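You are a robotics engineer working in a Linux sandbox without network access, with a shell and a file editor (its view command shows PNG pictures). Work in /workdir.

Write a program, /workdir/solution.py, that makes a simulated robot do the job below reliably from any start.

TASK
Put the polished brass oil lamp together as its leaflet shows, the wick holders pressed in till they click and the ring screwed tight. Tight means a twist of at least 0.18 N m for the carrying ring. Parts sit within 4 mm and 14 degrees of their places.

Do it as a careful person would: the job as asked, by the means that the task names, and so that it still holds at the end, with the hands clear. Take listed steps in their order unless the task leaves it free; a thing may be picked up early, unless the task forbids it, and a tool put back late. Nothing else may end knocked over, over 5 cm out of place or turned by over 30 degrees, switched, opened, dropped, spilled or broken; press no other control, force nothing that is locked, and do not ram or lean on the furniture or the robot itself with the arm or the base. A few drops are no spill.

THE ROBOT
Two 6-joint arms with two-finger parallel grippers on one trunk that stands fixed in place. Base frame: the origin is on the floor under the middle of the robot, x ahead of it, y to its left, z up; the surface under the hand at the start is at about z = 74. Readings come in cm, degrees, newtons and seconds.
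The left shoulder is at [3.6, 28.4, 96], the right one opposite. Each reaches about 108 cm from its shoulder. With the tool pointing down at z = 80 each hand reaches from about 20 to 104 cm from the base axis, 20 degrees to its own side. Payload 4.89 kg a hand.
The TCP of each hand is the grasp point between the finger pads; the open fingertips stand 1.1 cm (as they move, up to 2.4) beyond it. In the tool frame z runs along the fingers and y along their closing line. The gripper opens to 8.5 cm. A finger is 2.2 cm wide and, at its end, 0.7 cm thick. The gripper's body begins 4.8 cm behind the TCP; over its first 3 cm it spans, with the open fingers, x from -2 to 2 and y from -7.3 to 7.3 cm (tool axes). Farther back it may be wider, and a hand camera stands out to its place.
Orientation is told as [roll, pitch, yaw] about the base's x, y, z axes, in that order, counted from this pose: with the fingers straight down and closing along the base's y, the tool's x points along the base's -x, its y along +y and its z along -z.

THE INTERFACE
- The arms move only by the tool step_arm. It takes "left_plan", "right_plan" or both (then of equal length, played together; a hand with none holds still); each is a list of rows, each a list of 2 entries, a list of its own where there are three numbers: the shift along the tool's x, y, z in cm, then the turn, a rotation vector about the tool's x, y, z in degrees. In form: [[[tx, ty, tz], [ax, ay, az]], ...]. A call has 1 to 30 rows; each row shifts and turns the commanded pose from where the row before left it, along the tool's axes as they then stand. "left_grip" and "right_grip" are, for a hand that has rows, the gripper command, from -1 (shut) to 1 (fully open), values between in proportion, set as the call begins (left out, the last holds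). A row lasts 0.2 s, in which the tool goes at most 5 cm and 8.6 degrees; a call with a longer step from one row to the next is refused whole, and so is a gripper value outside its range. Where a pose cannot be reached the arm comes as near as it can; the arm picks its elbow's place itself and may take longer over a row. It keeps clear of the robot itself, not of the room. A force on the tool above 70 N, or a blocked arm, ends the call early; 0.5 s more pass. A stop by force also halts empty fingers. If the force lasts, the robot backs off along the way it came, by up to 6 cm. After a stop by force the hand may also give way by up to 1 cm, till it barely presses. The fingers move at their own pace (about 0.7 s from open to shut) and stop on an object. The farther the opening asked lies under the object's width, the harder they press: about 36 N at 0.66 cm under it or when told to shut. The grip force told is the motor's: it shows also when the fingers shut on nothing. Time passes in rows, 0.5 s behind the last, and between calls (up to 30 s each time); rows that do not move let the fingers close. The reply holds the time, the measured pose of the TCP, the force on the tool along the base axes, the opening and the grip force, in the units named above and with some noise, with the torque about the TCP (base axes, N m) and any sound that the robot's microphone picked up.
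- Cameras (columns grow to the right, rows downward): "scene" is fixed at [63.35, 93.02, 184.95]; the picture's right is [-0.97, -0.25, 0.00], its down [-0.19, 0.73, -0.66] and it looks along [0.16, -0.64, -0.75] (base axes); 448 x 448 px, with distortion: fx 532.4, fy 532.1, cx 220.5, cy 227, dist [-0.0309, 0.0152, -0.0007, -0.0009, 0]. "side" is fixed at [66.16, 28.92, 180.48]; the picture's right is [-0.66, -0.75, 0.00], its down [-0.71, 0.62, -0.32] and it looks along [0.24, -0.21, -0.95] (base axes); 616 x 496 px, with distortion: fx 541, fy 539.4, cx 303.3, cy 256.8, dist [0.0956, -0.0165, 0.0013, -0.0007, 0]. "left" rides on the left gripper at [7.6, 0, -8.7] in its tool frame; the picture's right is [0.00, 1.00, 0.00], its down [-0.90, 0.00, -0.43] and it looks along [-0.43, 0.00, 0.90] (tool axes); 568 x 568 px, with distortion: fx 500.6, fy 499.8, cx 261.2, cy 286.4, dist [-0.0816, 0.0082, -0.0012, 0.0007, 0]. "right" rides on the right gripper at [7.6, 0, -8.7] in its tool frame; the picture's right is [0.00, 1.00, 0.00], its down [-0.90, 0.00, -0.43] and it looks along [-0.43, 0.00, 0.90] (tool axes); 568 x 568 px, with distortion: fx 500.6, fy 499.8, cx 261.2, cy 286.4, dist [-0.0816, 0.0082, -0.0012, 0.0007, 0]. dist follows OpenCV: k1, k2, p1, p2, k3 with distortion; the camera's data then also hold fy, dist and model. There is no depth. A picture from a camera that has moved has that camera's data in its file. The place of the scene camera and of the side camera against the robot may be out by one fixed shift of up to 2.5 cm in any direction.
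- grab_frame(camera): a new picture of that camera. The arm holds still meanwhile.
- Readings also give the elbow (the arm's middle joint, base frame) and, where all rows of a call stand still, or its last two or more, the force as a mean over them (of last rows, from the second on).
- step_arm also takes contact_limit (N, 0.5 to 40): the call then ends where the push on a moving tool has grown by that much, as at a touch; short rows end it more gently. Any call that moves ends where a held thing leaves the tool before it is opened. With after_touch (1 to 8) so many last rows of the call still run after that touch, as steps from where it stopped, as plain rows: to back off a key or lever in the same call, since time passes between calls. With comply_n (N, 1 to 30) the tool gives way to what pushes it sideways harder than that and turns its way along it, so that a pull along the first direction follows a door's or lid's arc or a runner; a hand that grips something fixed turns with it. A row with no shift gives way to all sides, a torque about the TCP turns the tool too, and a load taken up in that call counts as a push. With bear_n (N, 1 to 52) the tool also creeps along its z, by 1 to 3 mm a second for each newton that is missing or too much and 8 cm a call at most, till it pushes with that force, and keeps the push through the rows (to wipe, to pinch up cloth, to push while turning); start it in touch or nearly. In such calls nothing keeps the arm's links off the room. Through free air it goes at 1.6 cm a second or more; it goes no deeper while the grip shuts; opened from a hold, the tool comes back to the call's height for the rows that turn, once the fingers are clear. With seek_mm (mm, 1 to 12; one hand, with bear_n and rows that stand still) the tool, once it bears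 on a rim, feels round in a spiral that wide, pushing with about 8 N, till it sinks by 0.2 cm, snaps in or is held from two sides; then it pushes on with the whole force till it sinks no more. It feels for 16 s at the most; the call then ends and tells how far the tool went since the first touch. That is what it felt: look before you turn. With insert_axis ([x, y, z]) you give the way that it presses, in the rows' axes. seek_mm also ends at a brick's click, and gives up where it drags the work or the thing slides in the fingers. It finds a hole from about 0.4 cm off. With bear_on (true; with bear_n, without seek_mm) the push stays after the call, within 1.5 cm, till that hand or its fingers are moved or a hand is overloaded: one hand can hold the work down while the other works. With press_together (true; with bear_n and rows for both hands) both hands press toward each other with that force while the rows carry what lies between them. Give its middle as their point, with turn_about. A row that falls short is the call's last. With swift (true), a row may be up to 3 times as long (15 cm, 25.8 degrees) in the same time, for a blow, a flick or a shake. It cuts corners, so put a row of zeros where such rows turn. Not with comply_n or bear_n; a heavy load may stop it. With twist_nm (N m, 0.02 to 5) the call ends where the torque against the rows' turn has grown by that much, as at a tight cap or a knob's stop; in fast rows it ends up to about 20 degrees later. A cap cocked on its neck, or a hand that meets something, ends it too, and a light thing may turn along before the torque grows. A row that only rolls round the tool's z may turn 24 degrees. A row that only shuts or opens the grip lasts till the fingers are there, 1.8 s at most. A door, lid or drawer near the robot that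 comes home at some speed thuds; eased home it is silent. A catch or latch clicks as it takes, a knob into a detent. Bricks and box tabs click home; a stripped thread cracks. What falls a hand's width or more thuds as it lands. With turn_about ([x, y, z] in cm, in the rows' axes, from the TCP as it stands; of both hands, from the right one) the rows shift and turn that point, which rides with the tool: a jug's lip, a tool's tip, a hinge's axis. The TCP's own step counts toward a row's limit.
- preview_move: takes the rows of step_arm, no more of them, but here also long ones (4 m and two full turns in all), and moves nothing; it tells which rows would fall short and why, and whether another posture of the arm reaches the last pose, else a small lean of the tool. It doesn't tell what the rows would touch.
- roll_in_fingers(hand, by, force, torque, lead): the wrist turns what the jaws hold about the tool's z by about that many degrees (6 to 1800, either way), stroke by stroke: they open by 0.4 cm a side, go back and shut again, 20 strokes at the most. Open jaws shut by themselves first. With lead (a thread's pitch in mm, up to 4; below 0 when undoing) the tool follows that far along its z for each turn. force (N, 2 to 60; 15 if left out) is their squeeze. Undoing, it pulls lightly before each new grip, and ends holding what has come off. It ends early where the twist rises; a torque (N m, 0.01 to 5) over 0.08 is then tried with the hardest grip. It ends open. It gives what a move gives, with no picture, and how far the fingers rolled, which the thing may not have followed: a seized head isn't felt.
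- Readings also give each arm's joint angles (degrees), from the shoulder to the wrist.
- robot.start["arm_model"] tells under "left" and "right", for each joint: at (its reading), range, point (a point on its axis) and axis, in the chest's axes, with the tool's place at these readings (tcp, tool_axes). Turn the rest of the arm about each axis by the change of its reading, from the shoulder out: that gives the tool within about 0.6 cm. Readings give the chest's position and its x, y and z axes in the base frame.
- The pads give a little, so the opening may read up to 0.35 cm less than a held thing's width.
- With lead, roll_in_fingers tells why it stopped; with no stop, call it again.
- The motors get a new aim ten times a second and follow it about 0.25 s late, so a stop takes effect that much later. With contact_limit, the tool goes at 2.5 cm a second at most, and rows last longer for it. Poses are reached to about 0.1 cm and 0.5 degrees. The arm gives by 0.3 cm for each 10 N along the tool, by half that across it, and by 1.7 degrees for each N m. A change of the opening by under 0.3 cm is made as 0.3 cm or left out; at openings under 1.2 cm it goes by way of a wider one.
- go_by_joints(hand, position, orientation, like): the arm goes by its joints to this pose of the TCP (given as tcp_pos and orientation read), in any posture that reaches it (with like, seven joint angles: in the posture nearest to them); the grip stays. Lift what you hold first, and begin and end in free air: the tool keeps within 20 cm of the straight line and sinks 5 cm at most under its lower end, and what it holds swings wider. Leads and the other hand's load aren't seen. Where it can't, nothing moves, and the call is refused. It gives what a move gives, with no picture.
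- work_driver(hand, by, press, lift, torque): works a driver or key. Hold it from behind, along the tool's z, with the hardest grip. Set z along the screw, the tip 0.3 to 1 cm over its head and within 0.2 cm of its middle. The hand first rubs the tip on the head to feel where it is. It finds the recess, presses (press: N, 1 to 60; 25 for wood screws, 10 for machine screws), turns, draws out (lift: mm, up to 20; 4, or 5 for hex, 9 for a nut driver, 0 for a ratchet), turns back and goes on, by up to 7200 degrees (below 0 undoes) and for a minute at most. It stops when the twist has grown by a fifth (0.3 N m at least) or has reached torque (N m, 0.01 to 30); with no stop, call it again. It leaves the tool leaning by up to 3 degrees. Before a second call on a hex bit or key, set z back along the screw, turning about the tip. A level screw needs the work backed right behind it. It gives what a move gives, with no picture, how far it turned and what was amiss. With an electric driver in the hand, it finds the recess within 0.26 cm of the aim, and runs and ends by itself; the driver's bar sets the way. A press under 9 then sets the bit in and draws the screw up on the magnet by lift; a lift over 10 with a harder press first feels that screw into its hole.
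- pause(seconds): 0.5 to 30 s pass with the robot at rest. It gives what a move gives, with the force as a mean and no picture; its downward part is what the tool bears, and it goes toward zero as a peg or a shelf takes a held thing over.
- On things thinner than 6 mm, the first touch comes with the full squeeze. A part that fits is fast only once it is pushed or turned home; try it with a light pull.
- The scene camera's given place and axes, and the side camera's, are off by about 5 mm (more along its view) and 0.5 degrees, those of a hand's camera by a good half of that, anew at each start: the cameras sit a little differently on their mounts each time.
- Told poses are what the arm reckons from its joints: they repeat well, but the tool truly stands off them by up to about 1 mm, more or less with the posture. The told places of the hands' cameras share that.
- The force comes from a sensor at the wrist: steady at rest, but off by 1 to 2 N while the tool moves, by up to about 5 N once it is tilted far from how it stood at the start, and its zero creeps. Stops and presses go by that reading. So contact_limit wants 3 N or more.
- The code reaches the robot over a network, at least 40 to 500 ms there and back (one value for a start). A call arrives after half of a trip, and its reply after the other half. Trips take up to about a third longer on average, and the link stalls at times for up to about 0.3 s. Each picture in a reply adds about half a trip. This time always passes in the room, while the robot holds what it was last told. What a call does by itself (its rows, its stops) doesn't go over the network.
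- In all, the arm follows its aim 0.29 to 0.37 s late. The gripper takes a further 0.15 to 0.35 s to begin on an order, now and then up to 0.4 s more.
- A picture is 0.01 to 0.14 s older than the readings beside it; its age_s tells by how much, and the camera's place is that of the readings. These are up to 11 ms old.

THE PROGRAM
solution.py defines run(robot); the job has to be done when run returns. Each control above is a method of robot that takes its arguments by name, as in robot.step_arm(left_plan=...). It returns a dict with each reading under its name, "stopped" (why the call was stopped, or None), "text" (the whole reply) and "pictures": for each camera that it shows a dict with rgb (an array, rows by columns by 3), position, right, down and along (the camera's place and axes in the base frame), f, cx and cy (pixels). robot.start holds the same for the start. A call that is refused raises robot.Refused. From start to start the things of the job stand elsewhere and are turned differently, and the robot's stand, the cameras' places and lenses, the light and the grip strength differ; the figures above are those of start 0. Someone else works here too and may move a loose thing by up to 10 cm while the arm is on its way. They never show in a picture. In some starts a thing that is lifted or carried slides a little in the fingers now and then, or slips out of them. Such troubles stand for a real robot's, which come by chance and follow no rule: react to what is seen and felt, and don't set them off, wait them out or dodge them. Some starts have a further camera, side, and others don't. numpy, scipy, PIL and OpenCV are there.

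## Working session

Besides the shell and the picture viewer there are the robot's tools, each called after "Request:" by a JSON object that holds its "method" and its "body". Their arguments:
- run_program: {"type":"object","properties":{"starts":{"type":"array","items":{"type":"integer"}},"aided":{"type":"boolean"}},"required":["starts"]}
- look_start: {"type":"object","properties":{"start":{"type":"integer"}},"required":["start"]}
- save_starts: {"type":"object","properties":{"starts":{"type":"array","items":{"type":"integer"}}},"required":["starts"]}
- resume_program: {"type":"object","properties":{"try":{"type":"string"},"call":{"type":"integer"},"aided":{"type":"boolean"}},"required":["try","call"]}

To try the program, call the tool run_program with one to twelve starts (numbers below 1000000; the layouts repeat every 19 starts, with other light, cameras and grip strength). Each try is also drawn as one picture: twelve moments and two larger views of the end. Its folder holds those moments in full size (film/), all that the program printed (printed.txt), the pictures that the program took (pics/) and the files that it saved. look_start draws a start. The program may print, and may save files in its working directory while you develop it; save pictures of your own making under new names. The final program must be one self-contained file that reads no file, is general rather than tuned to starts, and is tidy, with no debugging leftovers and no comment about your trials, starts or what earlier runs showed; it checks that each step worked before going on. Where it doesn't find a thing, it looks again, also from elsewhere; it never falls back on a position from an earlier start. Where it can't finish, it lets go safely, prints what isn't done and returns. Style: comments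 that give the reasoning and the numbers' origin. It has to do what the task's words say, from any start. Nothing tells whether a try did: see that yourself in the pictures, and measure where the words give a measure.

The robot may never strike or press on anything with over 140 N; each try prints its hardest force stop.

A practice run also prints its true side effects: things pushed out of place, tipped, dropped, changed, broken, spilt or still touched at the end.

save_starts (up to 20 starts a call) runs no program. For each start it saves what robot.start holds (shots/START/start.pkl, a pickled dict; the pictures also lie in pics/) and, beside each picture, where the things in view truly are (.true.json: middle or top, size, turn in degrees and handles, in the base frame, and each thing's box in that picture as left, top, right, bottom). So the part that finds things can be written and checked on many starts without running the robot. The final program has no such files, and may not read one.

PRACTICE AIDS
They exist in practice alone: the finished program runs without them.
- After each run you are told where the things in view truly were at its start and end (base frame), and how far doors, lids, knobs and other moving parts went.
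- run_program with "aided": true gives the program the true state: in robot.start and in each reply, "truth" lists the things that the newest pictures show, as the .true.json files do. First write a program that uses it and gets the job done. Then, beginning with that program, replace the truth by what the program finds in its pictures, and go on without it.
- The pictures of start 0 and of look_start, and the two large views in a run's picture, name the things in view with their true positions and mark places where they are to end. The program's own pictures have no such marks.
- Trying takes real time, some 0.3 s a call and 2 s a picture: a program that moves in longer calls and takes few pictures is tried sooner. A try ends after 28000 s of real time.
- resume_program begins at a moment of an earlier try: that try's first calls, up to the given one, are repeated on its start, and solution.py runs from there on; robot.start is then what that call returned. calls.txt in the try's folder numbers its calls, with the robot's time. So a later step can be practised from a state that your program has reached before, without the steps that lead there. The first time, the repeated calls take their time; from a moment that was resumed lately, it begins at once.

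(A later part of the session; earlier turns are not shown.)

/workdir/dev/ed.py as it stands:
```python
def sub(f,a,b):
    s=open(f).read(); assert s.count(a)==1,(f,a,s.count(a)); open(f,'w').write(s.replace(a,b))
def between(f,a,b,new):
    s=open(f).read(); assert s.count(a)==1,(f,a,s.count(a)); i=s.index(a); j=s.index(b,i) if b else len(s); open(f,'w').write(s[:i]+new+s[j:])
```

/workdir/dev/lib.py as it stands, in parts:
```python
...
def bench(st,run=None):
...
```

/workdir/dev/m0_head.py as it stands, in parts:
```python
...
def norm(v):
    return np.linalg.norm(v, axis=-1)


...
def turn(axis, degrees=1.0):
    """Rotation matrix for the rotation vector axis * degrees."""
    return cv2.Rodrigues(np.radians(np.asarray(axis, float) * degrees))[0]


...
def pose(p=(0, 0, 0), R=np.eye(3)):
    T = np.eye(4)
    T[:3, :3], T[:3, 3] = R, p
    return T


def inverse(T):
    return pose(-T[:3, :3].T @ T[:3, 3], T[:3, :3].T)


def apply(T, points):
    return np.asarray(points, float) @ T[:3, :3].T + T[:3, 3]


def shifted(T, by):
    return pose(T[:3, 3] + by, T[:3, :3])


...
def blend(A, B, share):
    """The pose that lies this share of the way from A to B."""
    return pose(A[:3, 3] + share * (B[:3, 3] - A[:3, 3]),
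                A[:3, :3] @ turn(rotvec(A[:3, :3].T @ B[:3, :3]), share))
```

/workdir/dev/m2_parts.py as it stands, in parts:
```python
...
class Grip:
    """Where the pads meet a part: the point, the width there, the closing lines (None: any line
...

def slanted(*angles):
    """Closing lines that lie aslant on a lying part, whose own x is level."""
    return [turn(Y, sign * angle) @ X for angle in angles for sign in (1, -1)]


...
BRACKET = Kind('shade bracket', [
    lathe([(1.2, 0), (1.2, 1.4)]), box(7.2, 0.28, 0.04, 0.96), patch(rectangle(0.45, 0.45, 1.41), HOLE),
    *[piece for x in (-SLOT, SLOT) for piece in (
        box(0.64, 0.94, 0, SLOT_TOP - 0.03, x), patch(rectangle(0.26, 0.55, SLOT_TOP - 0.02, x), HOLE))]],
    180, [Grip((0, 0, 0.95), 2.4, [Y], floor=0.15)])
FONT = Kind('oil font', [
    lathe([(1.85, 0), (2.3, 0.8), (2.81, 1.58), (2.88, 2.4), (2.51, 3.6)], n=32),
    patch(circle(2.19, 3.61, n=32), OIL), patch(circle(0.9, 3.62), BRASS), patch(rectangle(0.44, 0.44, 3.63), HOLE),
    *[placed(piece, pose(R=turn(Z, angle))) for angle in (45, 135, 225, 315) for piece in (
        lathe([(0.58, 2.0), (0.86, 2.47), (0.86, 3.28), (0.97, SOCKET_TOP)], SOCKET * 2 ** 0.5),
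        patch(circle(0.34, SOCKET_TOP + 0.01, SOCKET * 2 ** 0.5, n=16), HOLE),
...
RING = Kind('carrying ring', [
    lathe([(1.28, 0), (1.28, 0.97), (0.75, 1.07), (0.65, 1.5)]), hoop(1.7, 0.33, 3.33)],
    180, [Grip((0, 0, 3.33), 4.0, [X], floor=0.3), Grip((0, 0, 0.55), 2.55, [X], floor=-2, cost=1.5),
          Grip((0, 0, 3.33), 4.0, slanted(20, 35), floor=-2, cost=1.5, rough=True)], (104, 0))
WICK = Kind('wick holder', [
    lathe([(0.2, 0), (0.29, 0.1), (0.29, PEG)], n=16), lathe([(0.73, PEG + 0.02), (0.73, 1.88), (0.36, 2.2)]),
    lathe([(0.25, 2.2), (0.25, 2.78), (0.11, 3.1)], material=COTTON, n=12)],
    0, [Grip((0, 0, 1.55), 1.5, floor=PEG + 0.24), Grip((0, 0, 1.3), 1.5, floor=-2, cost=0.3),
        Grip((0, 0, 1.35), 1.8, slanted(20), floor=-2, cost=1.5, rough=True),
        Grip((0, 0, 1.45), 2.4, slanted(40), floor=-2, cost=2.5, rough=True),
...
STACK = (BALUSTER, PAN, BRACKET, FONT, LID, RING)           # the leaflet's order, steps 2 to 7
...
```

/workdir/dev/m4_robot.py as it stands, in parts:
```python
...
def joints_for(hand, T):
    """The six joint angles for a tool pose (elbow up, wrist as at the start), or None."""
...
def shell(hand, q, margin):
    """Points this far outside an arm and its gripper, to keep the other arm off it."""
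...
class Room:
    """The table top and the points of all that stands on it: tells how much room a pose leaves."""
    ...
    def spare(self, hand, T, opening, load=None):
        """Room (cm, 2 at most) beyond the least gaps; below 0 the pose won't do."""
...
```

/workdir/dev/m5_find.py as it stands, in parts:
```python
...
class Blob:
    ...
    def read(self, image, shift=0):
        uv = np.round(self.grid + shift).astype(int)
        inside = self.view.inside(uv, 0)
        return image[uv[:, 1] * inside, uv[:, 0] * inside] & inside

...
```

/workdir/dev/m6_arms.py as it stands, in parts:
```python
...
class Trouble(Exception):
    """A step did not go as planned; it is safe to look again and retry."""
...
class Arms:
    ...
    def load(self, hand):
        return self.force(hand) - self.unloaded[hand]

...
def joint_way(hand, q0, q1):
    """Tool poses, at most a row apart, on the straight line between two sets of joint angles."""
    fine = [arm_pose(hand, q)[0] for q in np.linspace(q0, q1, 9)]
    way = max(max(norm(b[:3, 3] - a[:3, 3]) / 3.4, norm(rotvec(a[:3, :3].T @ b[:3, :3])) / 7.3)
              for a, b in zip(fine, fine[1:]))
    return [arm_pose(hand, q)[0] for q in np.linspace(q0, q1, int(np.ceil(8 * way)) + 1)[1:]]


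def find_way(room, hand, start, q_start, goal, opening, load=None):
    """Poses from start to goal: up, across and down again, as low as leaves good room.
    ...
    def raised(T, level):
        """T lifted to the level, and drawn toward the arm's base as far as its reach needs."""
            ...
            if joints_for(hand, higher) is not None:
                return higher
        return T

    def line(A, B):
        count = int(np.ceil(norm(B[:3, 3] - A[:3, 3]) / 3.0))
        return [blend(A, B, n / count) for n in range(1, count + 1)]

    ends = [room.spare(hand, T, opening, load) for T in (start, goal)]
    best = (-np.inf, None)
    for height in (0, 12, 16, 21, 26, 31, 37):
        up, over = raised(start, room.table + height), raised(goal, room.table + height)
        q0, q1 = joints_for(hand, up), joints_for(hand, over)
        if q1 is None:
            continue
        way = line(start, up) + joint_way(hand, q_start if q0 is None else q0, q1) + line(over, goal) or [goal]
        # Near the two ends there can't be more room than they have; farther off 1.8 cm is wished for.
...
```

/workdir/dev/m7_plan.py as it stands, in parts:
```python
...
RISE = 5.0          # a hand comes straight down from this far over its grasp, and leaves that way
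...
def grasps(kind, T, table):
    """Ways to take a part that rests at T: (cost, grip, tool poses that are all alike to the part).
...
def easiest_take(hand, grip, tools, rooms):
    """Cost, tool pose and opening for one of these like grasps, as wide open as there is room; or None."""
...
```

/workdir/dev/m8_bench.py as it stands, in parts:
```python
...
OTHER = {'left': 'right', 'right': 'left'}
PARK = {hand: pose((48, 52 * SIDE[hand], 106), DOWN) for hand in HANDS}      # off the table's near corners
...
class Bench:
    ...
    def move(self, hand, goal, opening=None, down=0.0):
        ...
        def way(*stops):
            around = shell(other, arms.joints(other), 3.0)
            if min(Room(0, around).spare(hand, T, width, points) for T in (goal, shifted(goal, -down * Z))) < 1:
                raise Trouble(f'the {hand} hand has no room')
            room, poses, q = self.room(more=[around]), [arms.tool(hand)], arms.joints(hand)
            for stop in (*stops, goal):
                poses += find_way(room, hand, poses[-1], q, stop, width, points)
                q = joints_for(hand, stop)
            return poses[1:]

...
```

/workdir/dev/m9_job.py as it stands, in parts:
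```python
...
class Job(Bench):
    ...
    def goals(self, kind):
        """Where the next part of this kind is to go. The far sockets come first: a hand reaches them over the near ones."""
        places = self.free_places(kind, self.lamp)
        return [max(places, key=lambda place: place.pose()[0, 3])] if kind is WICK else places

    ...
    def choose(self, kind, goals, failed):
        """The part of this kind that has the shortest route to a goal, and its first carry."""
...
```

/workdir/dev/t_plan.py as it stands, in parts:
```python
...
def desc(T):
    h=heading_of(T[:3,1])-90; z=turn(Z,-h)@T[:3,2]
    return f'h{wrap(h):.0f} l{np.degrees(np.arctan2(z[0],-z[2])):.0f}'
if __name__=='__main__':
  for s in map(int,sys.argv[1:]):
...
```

```bash
cd /workdir; tail -45 runs/016_start108/log.txt | cut -c1-260; ls runs/016_start108
```

```text
60 picture left
#   seated baluster [ 0.01  0.01 -0.09] 0.98 43
#   == state baluster at call 60
#   CARRY drip pan left grip 0 h-1 l32 > h-10 l32 1.3 [80.16 36.37 74.9 ] [81.04 15.07 81.18]
61 133.4 L 9 {'grip': 0.06} [79.39, 36.47, 82.17] h-1 l32 F [0.9, -0.1, 0.7] [-0.05, 0.16, -0.01] 4.52  
62 picture left
#   seen drip pan [-0.01 -0.02  0.  ] 1.0 379
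63 136.2 L 4 {'contact_limit': 6} [79.57, 36.33, 77.98] h-1 l32 F [1.7, -0.6, 0.0] [0.02, 0.2, 0.05] 4.52  
64 137.7 L 4 {'contact_limit': 5} [79.51, 36.42, 77.13] h-1 l32 F [1.6, -0.1, 0.5] [-0.04, 0.22, 0.01] 4.52  
#   down None [-0.01  0.06 -0.07]
65 139.3 L 1 {'grip': -1.0} [79.5, 36.44, 77.12] h-1 l32 F [1.34, -0.18, 0.3] [-0.08, 0.15, -0.03] 2.36  
66 140.2 L 1  [79.5, 36.44, 77.12] h-1 l32 F [1.16, -0.12, 0.25] [-0.12, 0.11, 0.0] 2.36  
67 142.0 L 5  [79.45, 36.4, 82.1] h-1 l32 F [1.1, -0.4, -2.5] [0.0, 0.11, 0.01] 2.36  
68 picture left HELD drip pan [-0.11 -0.01 -0.03] tilt +0
#   held 2.36 [ 0.09  0.02 -0.  ] [-0.02  0.02  0.  ] (0.9392523364485982, 428)
69 146.0 L 14  [80.13, 15.15, 97.89] h-11 l33 F [1.5, -0.5, -2.5] [0.01, 0.17, 0.02] 2.36  
70 147.4 L 3  [80.34, 15.21, 96.64] h-11 l32 F [1.3, -0.6, -2.2] [0.04, 0.15, 0.04] 2.36  
71 picture right HELD drip pan [0.06 0.09 0.01] tilt +0
72 picture left
#   lined [ 0.02 -0.02  0.02] [ 0.01 -0.09 -0.24] [array([-0.3,  0.1, -0.4, -0.1,  0. ,  0. ]), array([ 0.2, -0.2,  1. , -0.6,  0.1,  0.2])] [array([  0.94, 418.  ]), array([  0.84, 154.  ]), array([  0.73, 128.  ]), array([  1., 174.])]
73 153.6 L 21 {'contact_limit': 5} [80.39, 15.16, 93.48] h-11 l32 F [0.5, -1.1, -1.7] [0.01, 0.17, 0.02] 2.36  
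74 157.9 L 17 {'contact_limit': 5} [80.31, 15.22, 84.97] h-11 l32 F [0.6, -1.4, -2.3] [-0.02, 0.19, 0.01] 2.36  
75 160.8 L 11 {'contact_limit': 5} [80.3, 15.15, 84.35] h-11 l32 F [1.6, -0.9, 0.0] [0.01, 0.11, 0.03] 2.36 stopped in row 11 (left hand): TOUCH 
#   lowered [-0.03 -0.01  0.02] [ 0.3 -0.3  2.2]
76 162.2 L 1 {'grip': 0.06} [80.3, 15.15, 84.36] h-11 l32 F [1.29, -0.78, -0.21] [0.03, 0.15, 0.03] 4.52  
77 164.3 L 7  [80.25, 15.16, 97.6] h-11 l32 F [1.7, -0.6, 0.1] [0.02, 0.19, 0.01] 4.52  
78 picture left
#   seated drip pan [-0.02  0.01 -0.06] 1.0 184
#   == state drip pan at call 78
#   CARRY shade bracket left grip 0 h-52 l28 > h-86 l28 2.2 [101.14  55.04  74.7 ] [81.03 15.06 82.96]
79 169.4 L 17 {'grip': 0.08} [100.82, 55.46, 81.66] h-52 l28 F [1.6, -0.2, -1.0] [-0.05, 0.14, -0.08] 4.52  
80 picture left OFF shade bracket [-5.16 -0.26 -0.  ] tilt +0 true [106.3, 55.3, 74.7] t0 y-53.0
#   seen shade bracket [0. 0. 0.] 0.0 341
# shade bracket: it is not where it was
81 172.2 L 9 {'grip': 1.0} [91.26, 55.06, 99.08] h0 l2 F [0.4, -0.2, -0.4] [0.04, 0.06, -0.01] 8.52  
82 picture left UNKNOWN shade bracket [109.6, 55.6, 74.7] t0 y-54.0
#   seated shade bracket [ 0. -0.  0.] 0.0 0
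#   detected shade bracket [109.54  55.65  74.7 ] [0.96]
83 174.7 L 7 {'grip': 1.0} [94.17, 47.98, 99.16] h45 l3 F [0.3, -0.2, -0.2] [0.02, 0.04, -0.01] 8.52  
84 picture left
#   seated shade bracket [ 0. -0.  0.] 0.0 0
#   detected shade bracket [109.53  55.66  74.7 ] [0.96 0.99]
# Stopped: no hand can get the shade bracket to its place. Not done: shade bracket, oil font, font lid, carrying ring, wick holder, wick holder, wick holder, wick holder, lamp shade, lamp shade.
85 186.7 L 18  [47.9, 52.0, 106.03] h0 l-0 F [0.1, 0.3, 0.1] [-0.04, 0.02, 0.0] 8.52  
86 191.9 R 22  [47.96, -52.02, 105.99] h0 l0 F [0.0, 0.5, -0.2] [-0.06, 0.01, 0.0] 8.52  
calls.txt
film
film.png
log.txt
looks.pkl
pics
printed.txt
solution.py
state_38.pkl
state_60.pkl
state_78.pkl
```

```bash
cd /workdir; grep -h "OFF\|UNKNOWN" runs/016_start*/log.txt | grep -v HELD | cut -c1-200 | head -50; for r in runs/016_start*; do echo $r; cat $r/printed.txt | cut -c1-150; done
```

```text
182 picture left UNKNOWN carrying ring [68.4, 24.0, 74.9] t103 y89.0
366 picture right UNKNOWN seedling pot [130.0, -49.1, 78.3] t0 y180.0
371 picture left OFF wick holder [ 6.86 -3.72  0.03] tilt +0 true [76.0, -10.1, 74.8] t90 y-116.0
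48 picture left OFF wick holder [-15.43 -23.06  -0.03] tilt +0 true [99.7, 5.5, 74.8] t90 y74.0
68 picture left OFF wick holder [-25.36  -8.49  -0.03] tilt +0 true [96.2, 8.5, 74.8] t90 y49.0
158 picture left UNKNOWN font lid [74.1, 40.1, 76.1] t0 y118.0
175 picture left UNKNOWN font lid [74.1, 40.1, 76.1] t0 y117.0
333 picture right OFF baluster [-0.64  0.43  0.03] tilt +0 true [81.5, 4.5, 78.9] t0 y-88.0 OFF drip pan [-0.54  0.43  0.04] tilt +0 true [81.4, 4.5, 82.1] t0 y-140.0 OFF shade bracket [-0.54  0.43  0
80 picture left OFF shade bracket [-5.16 -0.26 -0.  ] tilt +0 true [106.3, 55.3, 74.7] t0 y-53.0
82 picture left UNKNOWN shade bracket [109.6, 55.6, 74.7] t0 y-54.0
429 picture right UNKNOWN seedling pot [135.0, -54.0, 78.3] t0 y-180.0
394 picture right OFF wick holder [-0.2   9.1  -0.09] tilt +0 true [68.2, 18.9, 74.8] t90 y-78.0
397 picture right OFF wick holder [13.66 -9.82 13.66] tilt -90 true [68.2, 18.9, 74.8] t90 y-78.0
runs/016_start100
174 carrying ring: stopped in row 5 (left hand): the held thing left the tool; the commanded pose is now the measured one
474 all on, t = 1076.0
runs/016_start101
160 carrying ring: no free way for the right hand
161 carrying ring: no free way for the left hand
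369 wick holder: the fingers missed it
474 all on, t = 1096.7
runs/016_start103
46 wick holder: the fingers missed it
60 wick holder: stopped in row 5 (left hand): the held thing left the tool; the commanded pose is now the measured one
492 all on, t = 1010.8
runs/016_start105
150 font lid: stopped in row 5 (left hand): the held thing left the tool; the commanded pose is now the measured one
167 font lid: stopped in row 5 (left hand): the held thing left the tool; the commanded pose is now the measured one
513 all on, t = 1127.7
runs/016_start107
442 all on, t = 947.7
runs/016_start108
80 shade bracket: it is not where it was
84 Stopped: no hand can get the shade bracket to its place. Not done: shade bracket, oil font, font lid, carrying ring, wick holder, wick holder, wick
runs/016_start109
208 carrying ring: the left hand has no room
517 all on, t = 1195.8
runs/016_start114
357 wick holder: no free way for the left hand
394 wick holder: it is not where it was
471 all on, t = 1233.7
```

```bash
cd /workdir/dev; cat > t_far.py <<'EOF'
exec(open('/workdir/dev/t_plan.py').read().split("if __name__")[0])
rng=np.random.default_rng(0)
names=sys.argv[1:]
for kind in [k for k in (*STACK,WICK) if not names or k.name.split()[-1] in names]:
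    out=[]
    for d in (94,98,101,103,105):
        row=''
        for yaw in range(0,360 if kind in (RING,WICK) else 180 if kind is BRACKET else 90 if kind is FONT else 1,20 if kind is not FONT else 15):
            room=Room(74.0,np.zeros((1,3)))
            T=pose((6+d,42,74),turn(Z,yaw))@kind.rests[0]
            rooms=(Room(74,apply(T,kind.mesh.skin)),room)
            r=next((kind.grips.index(g) for _,g,tools in grasps(kind,T,74) if easiest_take('left',g,tools,rooms)),None)
            row+='.' if r is None else str(r)
        out.append(f'{d}:{row}')
    print(kind.name,*out,flush=True)
EOF
time python3 t_far.py
```

```text
baluster 94:0 98:0 101:0 103:0 105:0
drip pan 94:0 98:0 101:0 103:0 105:0
shade bracket 94:0000..000 98:0000..000 101:000....00 103:000....00 105:00......0
oil font 94:000000 98:000000 101:000000 103:000000 105:00..00
font lid 94:0 98:0 101:0 103:0 105:0
carrying ring 94:200000000200000000 98:220000002220000002 101:220000012220000002 103:.21000022.20000022 105:.2200012..2200002.
wick holder 94:200000000210000001 98:320000002321111112 101:320000002321111112 103:432000023432111123 105:432000023432111223
real	0m52.826s
user	0m52.659s
sys	0m0.045s
```

```bash
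cd /workdir; grep -n -B8 -A12 "no free way" runs/016_start101/log.txt | cut -c1-220 | head -50; echo; grep -n -B6 -A8 "no free way" runs/016_start114/log.txt | cut -c1-220;  echo; grep -n -B14 -A22 "has no room" runs/016_start109/log.txt | cut -c1-220
```

```text
198-#   lowered [-0.1   0.    0.01] [-0.2  0.4  1.8]
199-157 335.6 L 1 {'grip': 0.18} [80.59, 5.07, 92.2] h-14 l15 F [1.86, 1.12, -1.44] [-0.19, 0.18, -0.03] 5.04  
200-158 337.2 L 4  [80.62, 5.08, 98.74] h-14 l15 F [1.9, 1.5, -2.5] [-0.23, 0.16, -0.05] 5.04  
201-159 picture left
202-#   seated font lid [-0.02 -0.02 -0.02] 0.98 91
203-#   == state font lid at call 159
204-#   CARRY carrying ring right grip 0 h49 l44 > h-0 l44 4.0 [82.86 -6.67 75.  ] [65.4  20.   75.64]
205-160 363.4 L 22  [47.79, 51.83, 105.96] h0 l0 F [0.3, -0.3, -0.3] [0.05, 0.03, 0.01] 5.04  
206:# carrying ring: no free way for the right hand
207-#   CARRY carrying ring left grip 0 h49 l44 > h-0 l44 4.0 [82.86 -6.67 75.  ] [65.4  20.   75.64]
208-161 388.5 R 16  [47.96, -51.97, 105.98] h-0 l0 F [-0.8, -0.5, -0.3] [0.06, -0.12, -0.01] 8.52  
209:# carrying ring: no free way for the left hand
210-#   CARRY carrying ring right grip 0 h49 l36 > h-0 l36 4.2 [82.86 -6.67 75.  ] [65.4  20.   75.64]
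211-162 416.4 R 23 {'grip': 0.46} [82.77, -6.59, 81.51] h49 l35 F [-1.6, -2.3, -0.5] [0.26, -0.23, 0.01] 6.24  
212-163 picture right
213-#   seen carrying ring [-0.14 -0.01  0.  ] 0.88 234
214-164 419.1 R 4 {'contact_limit': 6} [82.76, -6.65, 77.49] h51 l36 F [-1.9, -1.1, -0.1] [0.09, -0.21, -0.07] 6.24  
215-165 420.9 R 5 {'contact_limit': 5} [82.76, -6.7, 76.59] h51 l36 F [-1.3, -1.5, 0.4] [0.13, -0.15, 0.0] 6.24  
216-#   down None [ 0.01 -0.05 -0.08]
217-166 422.6 R 1 {'grip': -1.0} [82.75, -6.69, 76.61] h51 l36 F [-1.15, -1.43, 0.72] [0.05, -0.09, -0.01] 3.93  
218-167 423.6 R 1  [82.75, -6.69, 76.61] h51 l36 F [-0.98, -1.46, 0.8] [0.06, -0.1, -0.01] 3.93  
219-168 425.4 R 5  [82.7, -6.69, 81.62] h51 l36 F [-1.5, -1.7, -0.9] [0.17, -0.19, -0.04] 3.93  
220-169 picture right HELD carrying ring [-0.1  -0.11  0.11] tilt +1
221-#   held 3.93 [ 0.01 -0.03 -0.13] [ 0.78 -0.35  0.04] (0.8666666666666667, 135)

479-355 942.4 R 2  [88.73, -0.0, 92.87] h44 l78 F [-0.9, -1.8, 0.4] [0.05, 0.01, 0.1] 2.39  
480-356 picture right
481-#   seated wick holder [-0.01  0.    0.03] 0.69 86
482-#   == state wick holder at call 356
483-#   CARRY wick holder left grip 0 h-101 l-12 > h-16 l78 2.2 [74.66  1.56 74.71] [81.91  9.06 86.92]
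484-357 952.2 R 25  [47.98, -51.95, 106.14] h-0 l0 F [0.6, 0.5, -0.1] [-0.07, 0.09, -0.02] 2.39  
485:# wick holder: no free way for the left hand
486-#   CARRY wick holder right grip 0 h-101 l-12 > h29 l78 2.3 [74.66  1.56 74.71] [81.91  9.06 86.92]
487-358 962.1 R 25 {'grip': -0.13} [74.19, 0.39, 81.69] h-101 l-12 F [-0.8, -0.3, 1.2] [0.01, -0.12, -0.03] 3.69  
488-359 picture right
489-#   seen wick holder [-0.08 -0.01  0.  ] 1.0 78
490-360 965.6 R 4 {'contact_limit': 6} [74.36, 0.37, 77.47] h-101 l-12 F [-0.4, 0.2, 1.1] [-0.06, -0.06, -0.02] 3.69  
491-361 967.5 R 4 {'contact_limit': 5} [74.37, 0.34, 76.68] h-102 l-12 F [-0.4, 0.4, 0.8] [-0.07, -0.05, -0.02] 3.69  
492-#   down None [ 0.03  0.01 -0.02]
493-362 969.4 R 1 {'grip': -1.0} [74.37, 0.34, 76.68] h-102 l-12 F [-0.46, 0.23, 1.06] [-0.08, -0.06, -0.03] 1.48  

257-199 458.6 L 2  [66.3, 10.9, 80.86] h-30 l56 F [-0.2, 2.3, -0.2] [-0.15, -0.03, -0.17] 6.21  
258-#   CARRY carrying ring left grip 0 h-30 l0 > h-15 l0 1.5 [68.   10.   76.67] [86.05  5.11 92.23]
259-200 462.1 L 12 {'grip': 0.46} [67.99, 9.94, 82.13] h-30 l0 F [-0.1, -1.0, 1.5] [0.16, -0.01, 0.01] 6.21  
260-201 picture left
261-#   seen carrying ring [-0.12  0.01  0.  ] 0.98 222
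262-202 465.1 L 4 {'contact_limit': 6} [67.91, 10.01, 77.79] h-26 l0 F [-0.2, -1.0, 1.7] [0.14, -0.02, 0.02] 6.21  
263-203 466.8 L 4 {'contact_limit': 5} [67.86, 10.01, 77.04] h-27 l-0 F [-0.7, -0.5, 1.4] [0.09, -0.11, 0.02] 6.21  
264-#   down None [-0.02  0.   -0.02]
265-204 468.6 L 1 {'grip': -1.0} [67.86, 10.01, 77.05] h-27 l-0 F [-0.8, -0.58, 1.87] [0.12, -0.13, 0.03] 3.88  
266-205 469.7 L 1  [67.86, 10.01, 77.05] h-27 l-0 F [-0.83, -0.64, 1.96] [0.06, -0.14, 0.03] 3.88  
267-206 471.7 L 5  [67.85, 10.1, 82.05] h-27 l-0 F [-0.5, -0.1, 0.6] [0.01, -0.07, -0.02] 3.88  
268-207 picture left HELD carrying ring [-0.03 -0.01 -0.03] tilt +0
269-#   held 3.88 [-0.02 -0.03 -0.04] [-0.08  0.08  0.12] (0.856655290102389, 293)
270-208 473.3 R 1  [48.03, -52.02, 105.99] h0 l0 F [-0.3, 0.2, 0.2] [-0.05, -0.07, 0.01] 8.52  
271:# carrying ring: the left hand has no room
272-209 474.4 L 1 {'grip': -1.0} [67.84, 10.1, 82.03] h-27 l-0 F [-0.57, -0.28, 0.58] [0.05, -0.07, -0.01] 3.88  
273-210 475.5 L 1  [67.84, 10.1, 82.03] h-27 l-0 F [-0.56, -0.27, 0.55] [0.03, -0.09, -0.01] 3.88  
274-211 476.7 L 1  [67.92, 9.99, 78.72] h-30 l-0 F [-0.2, -0.9, 1.2] [0.14, -0.04, 0.02] 3.88  
275-212 478.1 L 3  [68.04, 10.02, 77.71] h-30 l-0 F [-0.8, -1.3, 0.7] [0.19, -0.12, 0.01] 3.88  
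276-213 picture left HELD carrying ring [-0.03 -0.02 -0.11] tilt +0
277-#   lined [-0.01 -0.01 -0.03] [-0.14 -0.13  0.11] [array([-0. ,  0.4,  0.3,  0.1,  0.1, -0.2])] [array([  0.87, 317.  ])]
278-214 480.3 L 4  [67.91, 10.0, 77.66] h-30 l-0 F [0.2, -0.5, 0.9] [0.05, 0.01, 0.0] 3.88  
279-215 482.0 L 4  [67.99, 10.02, 77.67] h-30 l-0 F [0.1, -1.2, 0.6] [0.14, 0.03, 0.01] 3.88  
280-216 485.0 L 11 {'contact_limit': 5} [67.99, 10.02, 77.05] h-30 l-0 F [-0.5, -0.6, 1.8] [0.07, -0.12, 0.01] 3.88 stopped in row 11 (left hand): TOUCH 
281-#   lowered [ 0.03 -0.01 -0.  ] [-0.6  0.6  1.2]
282-217 486.7 L 1 {'grip': 0.46} [67.99, 10.02, 77.05] h-30 l-0 F [-0.76, -0.58, 1.31] [0.11, -0.15, 0.01] 6.15  
283-218 488.0 L 2  [67.99, 10.05, 80.06] h-30 l-0 F [-0.5, -0.3, 1.1] [0.04, -0.1, 0.01] 6.15  
284-#   CARRY carrying ring left grip 0 h-30 l0 > h-15 l0 2.2 [68.   10.   76.67] [86.05  5.11 92.23]
285-219 489.3 L 1 {'grip': 0.46} [68.02, 10.02, 82.07] h-30 l-0 F [-0.4, -0.3, 0.8] [0.06, -0.05, 0.01] 6.15  
286-220 picture left
287-#   seen carrying ring [ 0.01 -0.01  0.  ] 0.97 222
288-221 492.3 L 4 {'contact_limit': 6} [67.99, 9.99, 77.82] h-30 l-0 F [-0.4, -0.3, 1.8] [0.01, -0.05, 0.03] 6.15  
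289-222 494.1 L 4 {'contact_limit': 5} [67.99, 9.97, 77.04] h-30 l0 F [-0.8, -0.6, 1.2] [0.08, -0.14, 0.01] 6.15  
290-#   down None [-0.02 -0.02 -0.02]
291-223 496.5 L 1 {'grip': -1.0} [67.99, 9.96, 77.05] h-30 l0 F [-0.66, -0.43, 1.49] [0.04, -0.12, 0.03] 3.88  
292-224 497.6 L 1  [67.99, 9.96, 77.05] h-30 l0 F [-0.58, -0.36, 1.48] [0.06, -0.1, 0.01] 3.88  
293-225 499.5 L 5  [67.96, 9.99, 82.04] h-30 l0 F [-0.7, -0.2, 0.0] [0.05, -0.11, 0.01] 3.88  
```

```bash
cd /workdir/dev; cat > t_way.py <<'EOF'
exec(open('/workdir/dev/t_plan.py').read().split("if __name__")[0])
def probe(run,statefile,kind,hand,start,failed=()):
    st=pickle.load(open(f'/workdir/runs/{run}/{statefile}','rb')); b=bench(st,run)
    t,plan=b.choose(kind,b.goals(kind),[])
    print(plan.hand,desc(t.T@inverse(plan.held)),plan.opening)
    goal=shifted(t.T@inverse(plan.held),RISE*Z)
    room=b.room(more=[shell(OTHER[hand],joints_for(OTHER[hand],PARK[OTHER[hand]]),3.0)])
    for op in (plan.opening,5.0,8.5):
        print('opening',op,'goal spare',room.spare(hand,goal,op),[round(room.spare(hand,shifted(goal,z*Z),op),2) for z in range(0,30,2)])
        try: w=find_way(room,hand,start,joints_for(hand,start),goal,op); print('ok',len(w))
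        except Trouble as e: print(e)
    print(joints_for(hand,goal))
probe('016_start101','state_159.pkl',RING,'right',PARK['right'])
probe('016_start114','state_356.pkl',WICK,'left',PARK['left'])
EOF
python3 t_way.py; grep -n " L " /workdir/runs/016_start114/log.txt | awk -F: '$1<484' | tail -3 | cut -c1-200
```

```text
right h49 l44 6.2
opening 6.2 goal spare 0.6622487311453955 [np.float64(0.66), np.float64(-0.2), np.float64(-0.07), np.float64(1.05), 2.0, 2.0, 2.0, 2.0, 2.0, 2.0, 2.0, 2.0, 2.0, 2.0, 2.0]
ok 22
opening 5.0 goal spare 0.7319625845872302 [np.float64(0.73), np.float64(0.01), np.float64(-0.05), np.float64(1.2), 2.0, 2.0, 2.0, 2.0, 2.0, 2.0, 2.0, 2.0, 2.0, 2.0, 2.0]
ok 22
opening 8.5 goal spare 0.5450286784315379 [np.float64(0.55), np.float64(-0.2), np.float64(0.22), np.float64(1.68), 2.0, 2.0, 2.0, 2.0, 2.0, 2.0, 2.0, 2.0, 2.0, 2.0, 2.0]
ok 22
[  7.81  52.17  85.45 173.74  62.93 -31.95]
left h-101 l-12 3.7
opening 3.7 goal spare 0.8637382855933318 [np.float64(0.86), np.float64(0.89), np.float64(0.94), np.float64(1.89), 2.0, 2.0, 2.0, 2.0, 2.0, 2.0, 2.0, 2.0, 2.0, 2.0, 2.0]
ok 35
opening 5.0 goal spare 0.7259703602283099 [np.float64(0.73), np.float64(0.64), np.float64(0.5), np.float64(1.74), 2.0, 2.0, 2.0, 2.0, 2.0, 2.0, 2.0, 2.0, 2.0, 2.0, 2.0]
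ok 35
opening 8.5 goal spare 0.3210748321820114 [np.float64(0.32), np.float64(-0.18), np.float64(0.46), np.float64(0.97), np.float64(1.47), 2.0, 2.0, 2.0, 2.0, 2.0, 2.0, 2.0, 2.0, 2.0, 2.0]
no free way for the left hand
[ 25.23  54.47  57.74 109.27 101.64 -75.76]
442:330 884.4 L 24  [48.08, 52.03, 105.85] h-0 l0 F [-0.9, -0.5, 0.3] [0.08, -0.11, 0.0] 2.39  
445:333 897.5 L 20 {'grip': 1.0} [73.0, 5.42, 96.37] h-15 l49 F [1.1, -1.9, 0.2] [0.2, 0.08, 0.13] 8.51  
454:340 914.4 L 20  [48.0, 52.01, 105.98] h-0 l0 F [-0.7, -0.6, -0.1] [0.09, -0.09, -0.01] 8.51  
```

```bash
cd /workdir; grep -n -B16 -A30 "felt" runs/016_start107/log.txt | cut -c1-330 | head -70; grep -h "felt" runs/016_start*/log.txt | cut -c1-250
```

```text
402-302 663.4 R 1 {'grip': -1.0} [87.04, -12.94, 76.81] h50 l-12 F [1.41, -0.84, 1.18] [0.1, 0.21, -0.05] 1.48  
403-303 664.3 R 1  [87.04, -12.94, 76.81] h50 l-12 F [1.56, -0.75, 1.32] [0.12, 0.2, -0.04] 1.48  
404-304 666.0 R 5  [87.02, -12.92, 81.84] h50 l-12 F [0.4, -1.0, 0.0] [0.16, 0.08, -0.07] 1.48  
405-305 picture right HELD wick holder [0.1  0.11 0.02] tilt +0
406-#   held 1.48 [0.01 0.02 0.01] [ 0.73  0.06 -0.  ] (0.81, 100)
407-306 671.8 L 23  [47.98, 51.98, 106.17] h0 l-0 F [0.6, 0.7, 0.2] [-0.08, 0.08, 0.01] 2.4  
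408-307 676.7 R 20  [83.44, -0.58, 92.19] h43 l79 F [-2.1, 1.6, -4.9] [0.31, -0.42, -0.35] 1.48  
409-308 678.0 R 3  [83.53, -0.67, 91.1] h44 l78 F [-3.1, 0.6, -4.6] [0.3, -0.41, -0.37] 1.48  
410-309 682.6 L 19 {'grip': 1.0} [68.05, 5.28, 96.53] h-15 l49 F [-2.4, -0.1, -0.3] [0.02, -0.16, 0.07] 8.52  
411-310 picture left HELD wick holder [-0.02  0.03  0.11] tilt -1
412-311 picture right
413-#   lined [-0.04  0.05 -0.04] [ 0.4  -0.39  0.89] [array([-0.1, -0.1, -0.4, -0.1,  0.2,  0. ]), array([-1. ,  0. , -0.9,  0.4,  0.1,  0.1])] [array([  0.81, 104.  ]), array([  0.65, 228.  ]), array([ 1., 18.]), array([  0.57, 225.  ])]
414-312 685.6 R 5  [83.42, -0.51, 91.07] h44 l79 F [-2.5, 2.2, -4.6] [0.26, -0.37, -0.48] 1.48  
415-313 688.3 R 18 {'contact_limit': 5} [83.41, -0.54, 90.42] h44 l79 F [-2.5, 0.9, -5.2] [0.33, -0.41, -0.36] 1.48 stopped in row 10 (right hand): TOUCH 
416-#   lowered [-0.03  0.    0.71] [ 0.  -1.3 -0.6]
417-314 706.4 R 2 {'bear_n': 7, 'seek_mm': 4, 'insert_axis': [0.9812926639922452, 0.0030240036177182072, 0.1924982155686712]} [84.05, -0.75, 89.79] h42 l81 F [-2.92, 0.91, 0.86] [0.62, -0.49, -0.2] 1.48  ['the right tool went since the first touch: [0.62, -0.21, -0.05]']
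418:#   felt [ 0.61 -0.21  0.08] None
419-315 708.6 R 1 {'grip': -0.13} [84.05, -0.76, 89.79] h42 l81 F [-2.27, 1.84, -5.03] [0.33, -0.45, -0.42] 3.68  
420-316 709.5 R 1  [84.27, -1.29, 90.97] h41 l80 F [-2.6, 1.5, -4.8] [0.32, -0.44, -0.42] 3.68  
421-317 714.2 L 19  [47.97, 52.0, 106.04] h0 l0 F [0.6, 0.7, 0.1] [-0.09, 0.1, 0.0] 8.52  
422-318 715.8 R 1 {'grip': -0.44} [84.02, 0.03, 91.51] h41 l78 F [-2.7, 1.2, -4.6] [0.29, -0.45, -0.4] 2.36  
423-319 716.9 R 2  [83.84, 0.07, 90.93] h41 l78 F [-2.7, 1.3, -4.5] [0.28, -0.43, -0.42] 2.36  
424-320 718.5 R 1 {'grip': -1.0} [84.1, -0.24, 90.99] h40 l78 F [1.01, -2.36, -4.33] [0.19, -0.58, -0.52] 0.6  
425-321 719.4 R 1  [84.1, -0.24, 90.99] h40 l78 F [3.42, -4.55, -4.18] [0.22, -0.63, -0.51] 0.6  
426-#   press [ 0.19 -0.27  0.37] [ 6.12 -5.85  0.32] 0.6 
427-322 721.0 R 4  [84.16, -0.29, 90.92] h41 l78 F [2.15, -4.24, 0.26] [0.25, -0.57, -0.46] 0.6  
428-#   press [ 0.25 -0.32  0.3 ] [ 4.85 -5.54  4.76] 0.6 
429-323 722.5 R 4  [84.19, -0.33, 90.88] h41 l79 F [1.07, -2.83, 3.81] [0.29, -0.55, -0.4] 0.6  
430-#   press [ 0.28 -0.36  0.26] [ 3.77 -4.13  8.31] 0.6 
431-324 724.1 R 4  [84.22, -0.37, 90.85] h41 l79 F [0.12, -1.69, 7.53] [0.35, -0.58, -0.38] 0.6  
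432-#   press [ 0.31 -0.4   0.23] [ 2.82 -2.99 12.03] 0.6 
433-325 725.6 R 4  [84.22, -0.38, 90.84] h41 l79 F [-0.19, -1.05, 10.92] [0.42, -0.65, -0.38] 0.6  
434-#   press [ 0.31 -0.41  0.22] [ 2.51 -2.35 15.42] 0.6 
435-326 727.2 R 4  [84.19, -0.38, 90.8] h41 l80 F [-0.23, -0.64, 15.96] [0.49, -0.73, -0.37] 0.6  
436-#   press [ 0.28 -0.41  0.18] [ 2.47 -1.94 20.46] 0.6 
437-327 728.7 R 4  [84.28, -0.42, 90.7] h41 l80 F [0.56, 0.02, 18.88] [0.61, -0.81, -0.35] 0.6  ['heard: snap']
438-#   press [ 0.37 -0.45  0.08] [ 3.26 -1.28 23.38] 0.6 heard: snap
439-328 730.2 R 4  [84.3, -0.41, 90.71] h41 l79 F [-3.71, -1.06, 9.49] [0.5, -0.67, -0.33] 0.6  
440-#   eased [ 0.39 -0.44  0.09] [-1.01 -2.36 13.99]
441-329 731.8 R 4  [84.3, -0.41, 90.72] h41 l79 F [-1.75, 0.31, 4.09] [0.44, -0.62, -0.31] 0.6  
442-#   eased [ 0.39 -0.44  0.1 ] [ 0.95 -0.99  8.59]
443-330 733.3 R 4  [84.3, -0.41, 90.73] h41 l79 F [-2.05, 0.22, 0.74] [0.4, -0.59, -0.31] 0.6  
444-#   eased [ 0.39 -0.44  0.11] [ 0.65 -1.08  5.24]
445-331 735.3 R 1 {'grip': -0.44} [84.3, -0.41, 90.73] h41 l79 F [-2.31, 0.62, -4.83] [0.36, -0.48, -0.32] 2.4  
446-332 736.4 R 2  [84.28, -0.43, 92.92] h41 l78 F [-2.9, 1.6, -4.7] [0.28, -0.45, -0.49] 2.4  
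447-333 picture right OFF baluster [-0.64  0.43  0.03] tilt +0 true [81.5, 4.5, 78.9] t0 y-88.0 OFF drip pan [-0.54  0.43  0.04] tilt +0 true [81.4, 4.5, 82.1] t0 y-140.0 OFF shade bracket [-0.54  0.43  0.04] tilt +0 true [81.4, 4.5, 83.7] t0 y-88.0 OFF oil font [-0.49  0.41  0.05] tilt +0 true [81.4, 4.5, 86.2] t0 y-88.0 OFF fo
448-#   find_lamp 0.1320754716981132 0.0 (0.007707129094412331, 0.0) [ 2.79 11.03  0.  ] [  0.     0.   106.43]
#   felt [-0.17  0.1   0.07] stopped in row 2 (left hand): it sank and bears again, or is held from two sides; the commanded pose is now the measured one
#   felt [0.02 0.04 0.1 ] stopped in row 2 (left hand): it sank and bears again, or is held from two sides; the commanded pose is now the measured one
#   felt [ 0.61 -0.21  0.08] None
```

```bash
cd /workdir; for r in runs/016_start*; do awk '/CARRY/{k=$3" "$4} /lowered/{ if (k ~ /wick/) print k, $0}' $r/log.txt | tr '\n' ';' | sed 's/wick holder #   lowered//g'; echo; done; for r in runs/016_start*; do awk '/CARRY/{k=$3" "$4} /lowered/{ if (k ~ /shade/ && k !~ /bracket/) print k, $0}' $r/log.txt | tr '\n' ';' | sed 's/lamp shade #   lowered//g'; echo; done
```

```text
 [-0.04  0.03  0.13] [ 0.6 -0.4  0.5]; [-0.   -0.    0.12] [-0.5 -0.1  1.6]; [0.02 0.   0.16] [-0.2  0.1  1.2]; [-0.04 -0.01  0.15] [ 0.5 -0.2  2.7];
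 [ 0.02 -0.02  0.17] [-0.3 -0.7  2.2]; [-0.02  0.03  0.72] [0.4 0.  1.1]; [-0.01 -0.02  0.17] [-0.3 -0.5  0.9]; [0.   0.01 0.13] [ 0.  -0.3  2. ];
 [0.01 0.01 0.03] [ 0.3 -0.3  1. ]; [0.02 0.04 0.67] [-0.1  0.1  0. ]; [0.04 0.01 0.16] [-0.8  0.   0.6]; [-0.02 -0.01  0.14] [ 0.  -0.2  1. ]; [-0.   -0.07  0.12] [-0.7  0.2  0.3]; [-0.01  0.01  0.12] [-0.7 -0.1  1.8];
 [0.05 0.04 0.01] [-0.2  0.4  0.8]; [ 0.   -0.02  0.15] [ 0.  -0.6  1.1]; [-0.02  0.01  0.18] [ 0.5 -0.5  1.3]; [-0.02  0.01  0.18] [ 0.2 -0.4  2. ]; [-0.01  0.05  0.09] [-0.3 -0.1  1. ]; [-0.   -0.03  0.15] [0.  0.1 1.3];
 [-0.02 -0.    0.17] [ 0.8 -0.5  1.2]; [-0.03  0.    0.71] [ 0.  -1.3 -0.6]; [0.   0.01 0.14] [-0.1 -0.5  0.9]; [ 0.02 -0.    0.15] [-0.3  0.1  1.7];

 [-0.06  0.07  0.15] [0.3 0.  0.6]; [0.   0.   0.11] [ 0.  -0.4  1.8]; [ 0.05 -0.03  0.07] [0.4 0.  1. ]; [-0.01  0.05  0.13] [ 0.  -0.7  1. ]; [ 0.   -0.03  0.  ] [0.3 0.4 0.9]; [0.01 0.01 0.14] [0.7 0.5 1.8];
 [0.02 0.06 0.03] [-0.1 -0.1  0.7]; [0.   0.   0.14] [0.5 0.5 1.3]; [0.   0.   0.17] [-0.2  0.2  1.6]; [-0.01 -0.05  0.18] [-0.5 -0.9  0.7]; [-0.07 -0.    0.14] [ 0.4 -0.3  0.8];
 [0.   0.02 0.07] [ 0.5 -0.4  1.7]; [0.04 0.   0.08] [0.2 0.3 1.7];
 [-0.02 -0.03  0.13] [1.3 0.1 1.3]; [-0.04 -0.04  0.05] [1.  0.7 1. ];
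 [ 0.02 -0.02  0.08] [ 0.  -0.2  1.3]; [0.03 0.03 0.06] [-0.5 -0.3  0.6];
 [-0.01  0.04  0.1 ] [ 0.3 -0.3  0.9]; [0.03 0.01 0.05] [ 0.4 -0.4  1.1];
 [-0.02  0.02  0.1 ] [0.1 0.2 1.8]; [-0.01 -0.04  0.11] [ 0.1 -0.1  0.8];

 [0.04 0.   0.06] [0.7 0.1 1.8]; [ 0.05 -0.02  0.12] [-0.2 -0.1  1.1];
 [-0.01 -0.04  0.1 ] [ 0.7 -0.2  1. ]; [-0.05 -0.01  0.07] [0.9 0.9 0.7];
```

```bash
cd /workdir; grep  "find_lamp" runs/016_start*/log.txt | cut -c1-220; grep -h -A1 "CARRY shade bracket" runs/016_start1*/log.txt | grep CARRY; grep -h "HELD shade bracket" -A1 runs/016_start1*/log.txt | grep "held"
```

```text
runs/016_start100/log.txt:#   find_lamp 0.4564102564102564 0.25925925925925924 (0.9067357512953368, 0.8203883495145631) [ 0.05 -0.1   0.  ] [-0.   -0.   -0.39]
runs/016_start100/log.txt:#   find_lamp 0.7626016260162601 0.43023255813953487 (0.10519217801753203, 0.035794183445190156) [3.34 0.5  0.  ] [0.   0.   0.29]
runs/016_start100/log.txt:#   find_lamp 0.7894333843797856 0.4945652173913043 (0.17816527672479152, 0.0) [ 0.53 -0.06  0.  ] [ -0.    -0.   -21.43]
runs/016_start100/log.txt:#   find_lamp 0.8146453089244852 0.4740740740740741 (0.8181818181818182, 0.48148148148148145) [-0. -0.  0.] [-0.   -0.   -0.03]
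runs/016_start100/log.txt:#   find_lamp 0.7838577291381669 0.5177304964539007 (0.4675324675324675, 0.021505376344086023) [-0. -0.  0.] [ 0.    0.   19.26]
runs/016_start103/log.txt:#   find_lamp 0.2658662092624357 0.19339622641509435 (0.8811188811188811, 0.8169934640522876) [ 0.05 -0.24  0.  ] [ 0.    0.   -0.22]
runs/016_start103/log.txt:#   find_lamp 0.3175775480059084 0.13736263736263737 (0.8343283582089552, 0.5) [-0.05  0.12  0.  ] [ 0.  -0.   0.3]
runs/016_start103/log.txt:#   find_lamp 0.7062750333778371 0.475 (0.022181146025878003, 0.0) [ 9.54 13.47  0.  ] [ -0.     0.   -33.68]
runs/016_start105/log.txt:#   find_lamp 0.5466666666666666 0.5466666666666666 (0.03424657534246575, 0.03424657534246575) [ 6.39 -1.81  0.  ] [0. 0. 0.]
runs/016_start105/log.txt:#   find_lamp 0.7557603686635944 0.45535714285714285 (0.02631578947368421, 0.0) [ 3.75 14.9   0.  ] [-0.   -0.   -9.46]
runs/016_start107/log.txt:#   find_lamp 0.1320754716981132 0.0 (0.007707129094412331, 0.0) [ 2.79 11.03  0.  ] [  0.     0.   106.43]
runs/016_start107/log.txt:#   find_lamp 0.2062780269058296 0.10204081632653061 (0.8398692810457516, 0.6949152542372882) [ 0.44 -0.41  0.  ] [-0.   -0.    3.09]
runs/016_start109/log.txt:#   find_lamp 0.3246445497630332 0.34782608695652173 (0.024930747922437674, 0.0) [ 4.63 15.87  0.  ] [ 0.   -0.   19.74]
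runs/016_start114/log.txt:#   find_lamp 0.4228187919463087 0.2275449101796407 (0.9117147707979627, 0.8262910798122066) [ 0.06 -0.13  0.  ] [-0.    0.   -0.42]
#   CARRY shade bracket left grip 0 h-1 l-28 > h-91 l-28 1.9 [71.39 40.3  74.72] [81.1   9.93 83.02]
#   CARRY shade bracket left grip 0 h89 l28 > h-89 l28 2.2 [91.54 40.82 74.8 ] [81.04  5.06 83.09]
#   CARRY shade bracket left grip 0 h-8 l28 > h-90 l28 1.9 [86.92 38.05 74.75] [81.05  9.99 83.03]
#   CARRY shade bracket left grip 0 h70 l28 > h-87 l28 2.1 [90.22 55.32 74.7 ] [86.01 15.   82.99]
#   CARRY shade bracket left grip 0 h-84 l-28 > h89 l-28 2.2 [75.26 33.23 74.76] [81.08  5.01 83.05]
#   CARRY shade bracket left grip 0 h-52 l28 > h-86 l28 2.2 [101.14  55.04  74.7 ] [81.03 15.06 82.96]
#   CARRY shade bracket left grip 0 h12 l40 > h-91 l40 2.1 [110.16  38.9   74.69] [86.14  5.03 82.98]
#   CARRY shade bracket left grip 0 h58 l28 > h-91 l28 2.1 [88.09 45.36 74.69] [85.97  5.02 82.97]
#   held 2.48 [ 0.03 -0.02  0.09] [-0.11  0.43 -0.11] (0.9008264462809917, 484)
#   held 2.49 [-0.04  0.01  0.06] [-0.03  0.14  0.09] (0.9555160142348754, 562)
#   held 2.48 [-0.02 -0.01  0.03] [-0.13  0.03  0.01] (0.9283154121863799, 558)
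#   held 2.48 [-0.03  0.07  0.07] [ 0.24 -0.05  0.08] (0.9349112426035503, 507)
#   held 2.48 [0.05 0.04 0.07] [0.16 0.35 0.03] (0.8728070175438597, 456)
#   held 2.48 [0.03 0.03 0.01] [-0.04  0.1   0.04] (0.9446640316205533, 506)
#   held 2.47 [0.01 0.14 0.03] [ 0.07 -0.15  0.04] (0.9637023593466425, 551)
```

```bash
cd /workdir/dev; cp -r /workdir/dev /workdir/tmp/dev_bak_016; cat > /tmp/p1.py <<'EOF'
exec(open('/workdir/dev/ed.py').read())
between('m6_arms.py',"    ends = [room.spare(hand, T, opening, load) for T in (start, goal)]",None,'''    def lack(poses):
        """How far a way falls short of the room wished for; infinite if it won't do. Near the two
        ends there can't be more room than they have; farther off 1.8 cm is wished for."""
        worst = 0.0
        for T in [T for A, B in zip(poses, poses[1:]) for T in (blend(A, B, 0.5), B)]:
            spare = room.spare(hand, T, opening, load)
            wished = min(1.8, *[end - 0.1 + 0.15 * norm(T[:3, 3] - E[:3, 3]) for E, end in ends])
            if spare < min(wished - 0.6, 0.3):
                return np.inf
            worst = max(worst, wished - spare)
        return worst

    def roomiest(choices):
        """Of pairs (choice, way) the first that lacks nothing, else the one that lacks least; or None."""
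        best = (np.inf, None)
        for choice, way in choices:
            best = min(best, (lack(way), choice), key=lambda pair: pair[0])
            if best[0] == 0:
                break
        return best[1]

    def step_out(T):
        """T itself, or a pose beside it if something overhangs it."""
        steps = [0 * X, -5 * T[:3, 2]] + [turn(Z, heading) @ (4, 0, 1) for heading in range(0, 360, 45)]
        outs = [shifted(T, step) for step in steps]
        out = roomiest((out, [T] + line(T, out) + line(out, raised(out, room.table + 21))) for out in outs)
        return T if out is None else out

    def ways(first, last):
        for height in (0, 12, 16, 21, 26, 31, 37):
            up, over = raised(first, room.table + height), raised(last, room.table + height)
            q0, q1 = joints_for(hand, up), joints_for(hand, over)
            if q1 is not None:
                way = (line(start, first) + line(first, up) + joint_way(hand, q_start if q0 is None else q0, q1)
                       + line(over, last) + line(last, goal)) or [goal]
                yield way, [start] + way

    ends = [(T, room.spare(hand, T, opening, load)) for T in (start, goal)]
    way = roomiest(ways(start, goal)) or roomiest(ways(step_out(start), step_out(goal)))
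    if not way:
        raise Trouble(f'no free way for the {hand} hand')
    return way


''')
sub('m2_parts.py',"""    180, [Grip((0, 0, 0.95), 2.4, [Y], floor=0.15)])""",
"""    180, [Grip((0, 0, 0.95), 2.4, [Y], floor=0.15),
          Grip((0, 0, 0.95), 2.4, slanted(60, about=Z), floor=0.15, cost=1.5, rough=True),
          Grip((0, 0, 1.1), 2.4, slanted(45, 32, about=Z), floor=0.7, cost=2.5, rough=True)])""")
sub('m2_parts.py','''def slanted(*angles):
    """Closing lines that lie aslant on a lying part, whose own x is level."""
    return [turn(Y, sign * angle) @ X for angle in angles for sign in (1, -1)]''','''def slanted(*angles, about=Y):
    """Closing lines at these angles to a part's own x, which is level while it rests."""
    return [turn(about, sign * angle) @ X for angle in angles for sign in (1, -1)]''')
sub('m8_bench.py','''            for stop in (*stops, goal):
                poses += find_way(room, hand, poses[-1], q, stop, width, points)
                q = joints_for(hand, stop)''','''            # The fingers have their new opening once the first stop is reached.
            for stop, wide in zip((*stops, goal), (width, opening or width)):
                poses += find_way(room, hand, poses[-1], q, stop, wide, points)
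                q = joints_for(hand, stop)''')
EOF
python3 /tmp/p1.py; python3 t_far.py bracket; python3 t_way.py
```

```text
shade bracket 94:000011000 98:000011000 101:000111100 103:000122100 105:001122110
right h49 l44 6.2
opening 6.2 goal spare 0.6622487311453955 [np.float64(0.66), np.float64(-0.2), np.float64(-0.07), np.float64(1.05), 2.0, 2.0, 2.0, 2.0, 2.0, 2.0, 2.0, 2.0, 2.0, 2.0, 2.0]
ok 22
opening 5.0 goal spare 0.7319625845872302 [np.float64(0.73), np.float64(0.01), np.float64(-0.05), np.float64(1.2), 2.0, 2.0, 2.0, 2.0, 2.0, 2.0, 2.0, 2.0, 2.0, 2.0, 2.0]
ok 22
opening 8.5 goal spare 0.5450286784315379 [np.float64(0.55), np.float64(-0.2), np.float64(0.22), np.float64(1.68), 2.0, 2.0, 2.0, 2.0, 2.0, 2.0, 2.0, 2.0, 2.0, 2.0, 2.0]
ok 22
[  7.81  52.17  85.45 173.74  62.93 -31.95]
left h-101 l-12 3.7
opening 3.7 goal spare 0.8637382855933318 [np.float64(0.86), np.float64(0.89), np.float64(0.94), np.float64(1.89), 2.0, 2.0, 2.0, 2.0, 2.0, 2.0, 2.0, 2.0, 2.0, 2.0, 2.0]
ok 35
opening 5.0 goal spare 0.7259703602283099 [np.float64(0.73), np.float64(0.64), np.float64(0.5), np.float64(1.74), 2.0, 2.0, 2.0, 2.0, 2.0, 2.0, 2.0, 2.0, 2.0, 2.0, 2.0]
ok 35
opening 8.5 goal spare 0.3210748321820114 [np.float64(0.32), np.float64(-0.18), np.float64(0.46), np.float64(0.97), np.float64(1.47), 2.0, 2.0, 2.0, 2.0, 2.0, 2.0, 2.0, 2.0, 2.0, 2.0]
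ok 27
[ 25.23  54.47  57.74 109.27 101.64 -75.76]
```

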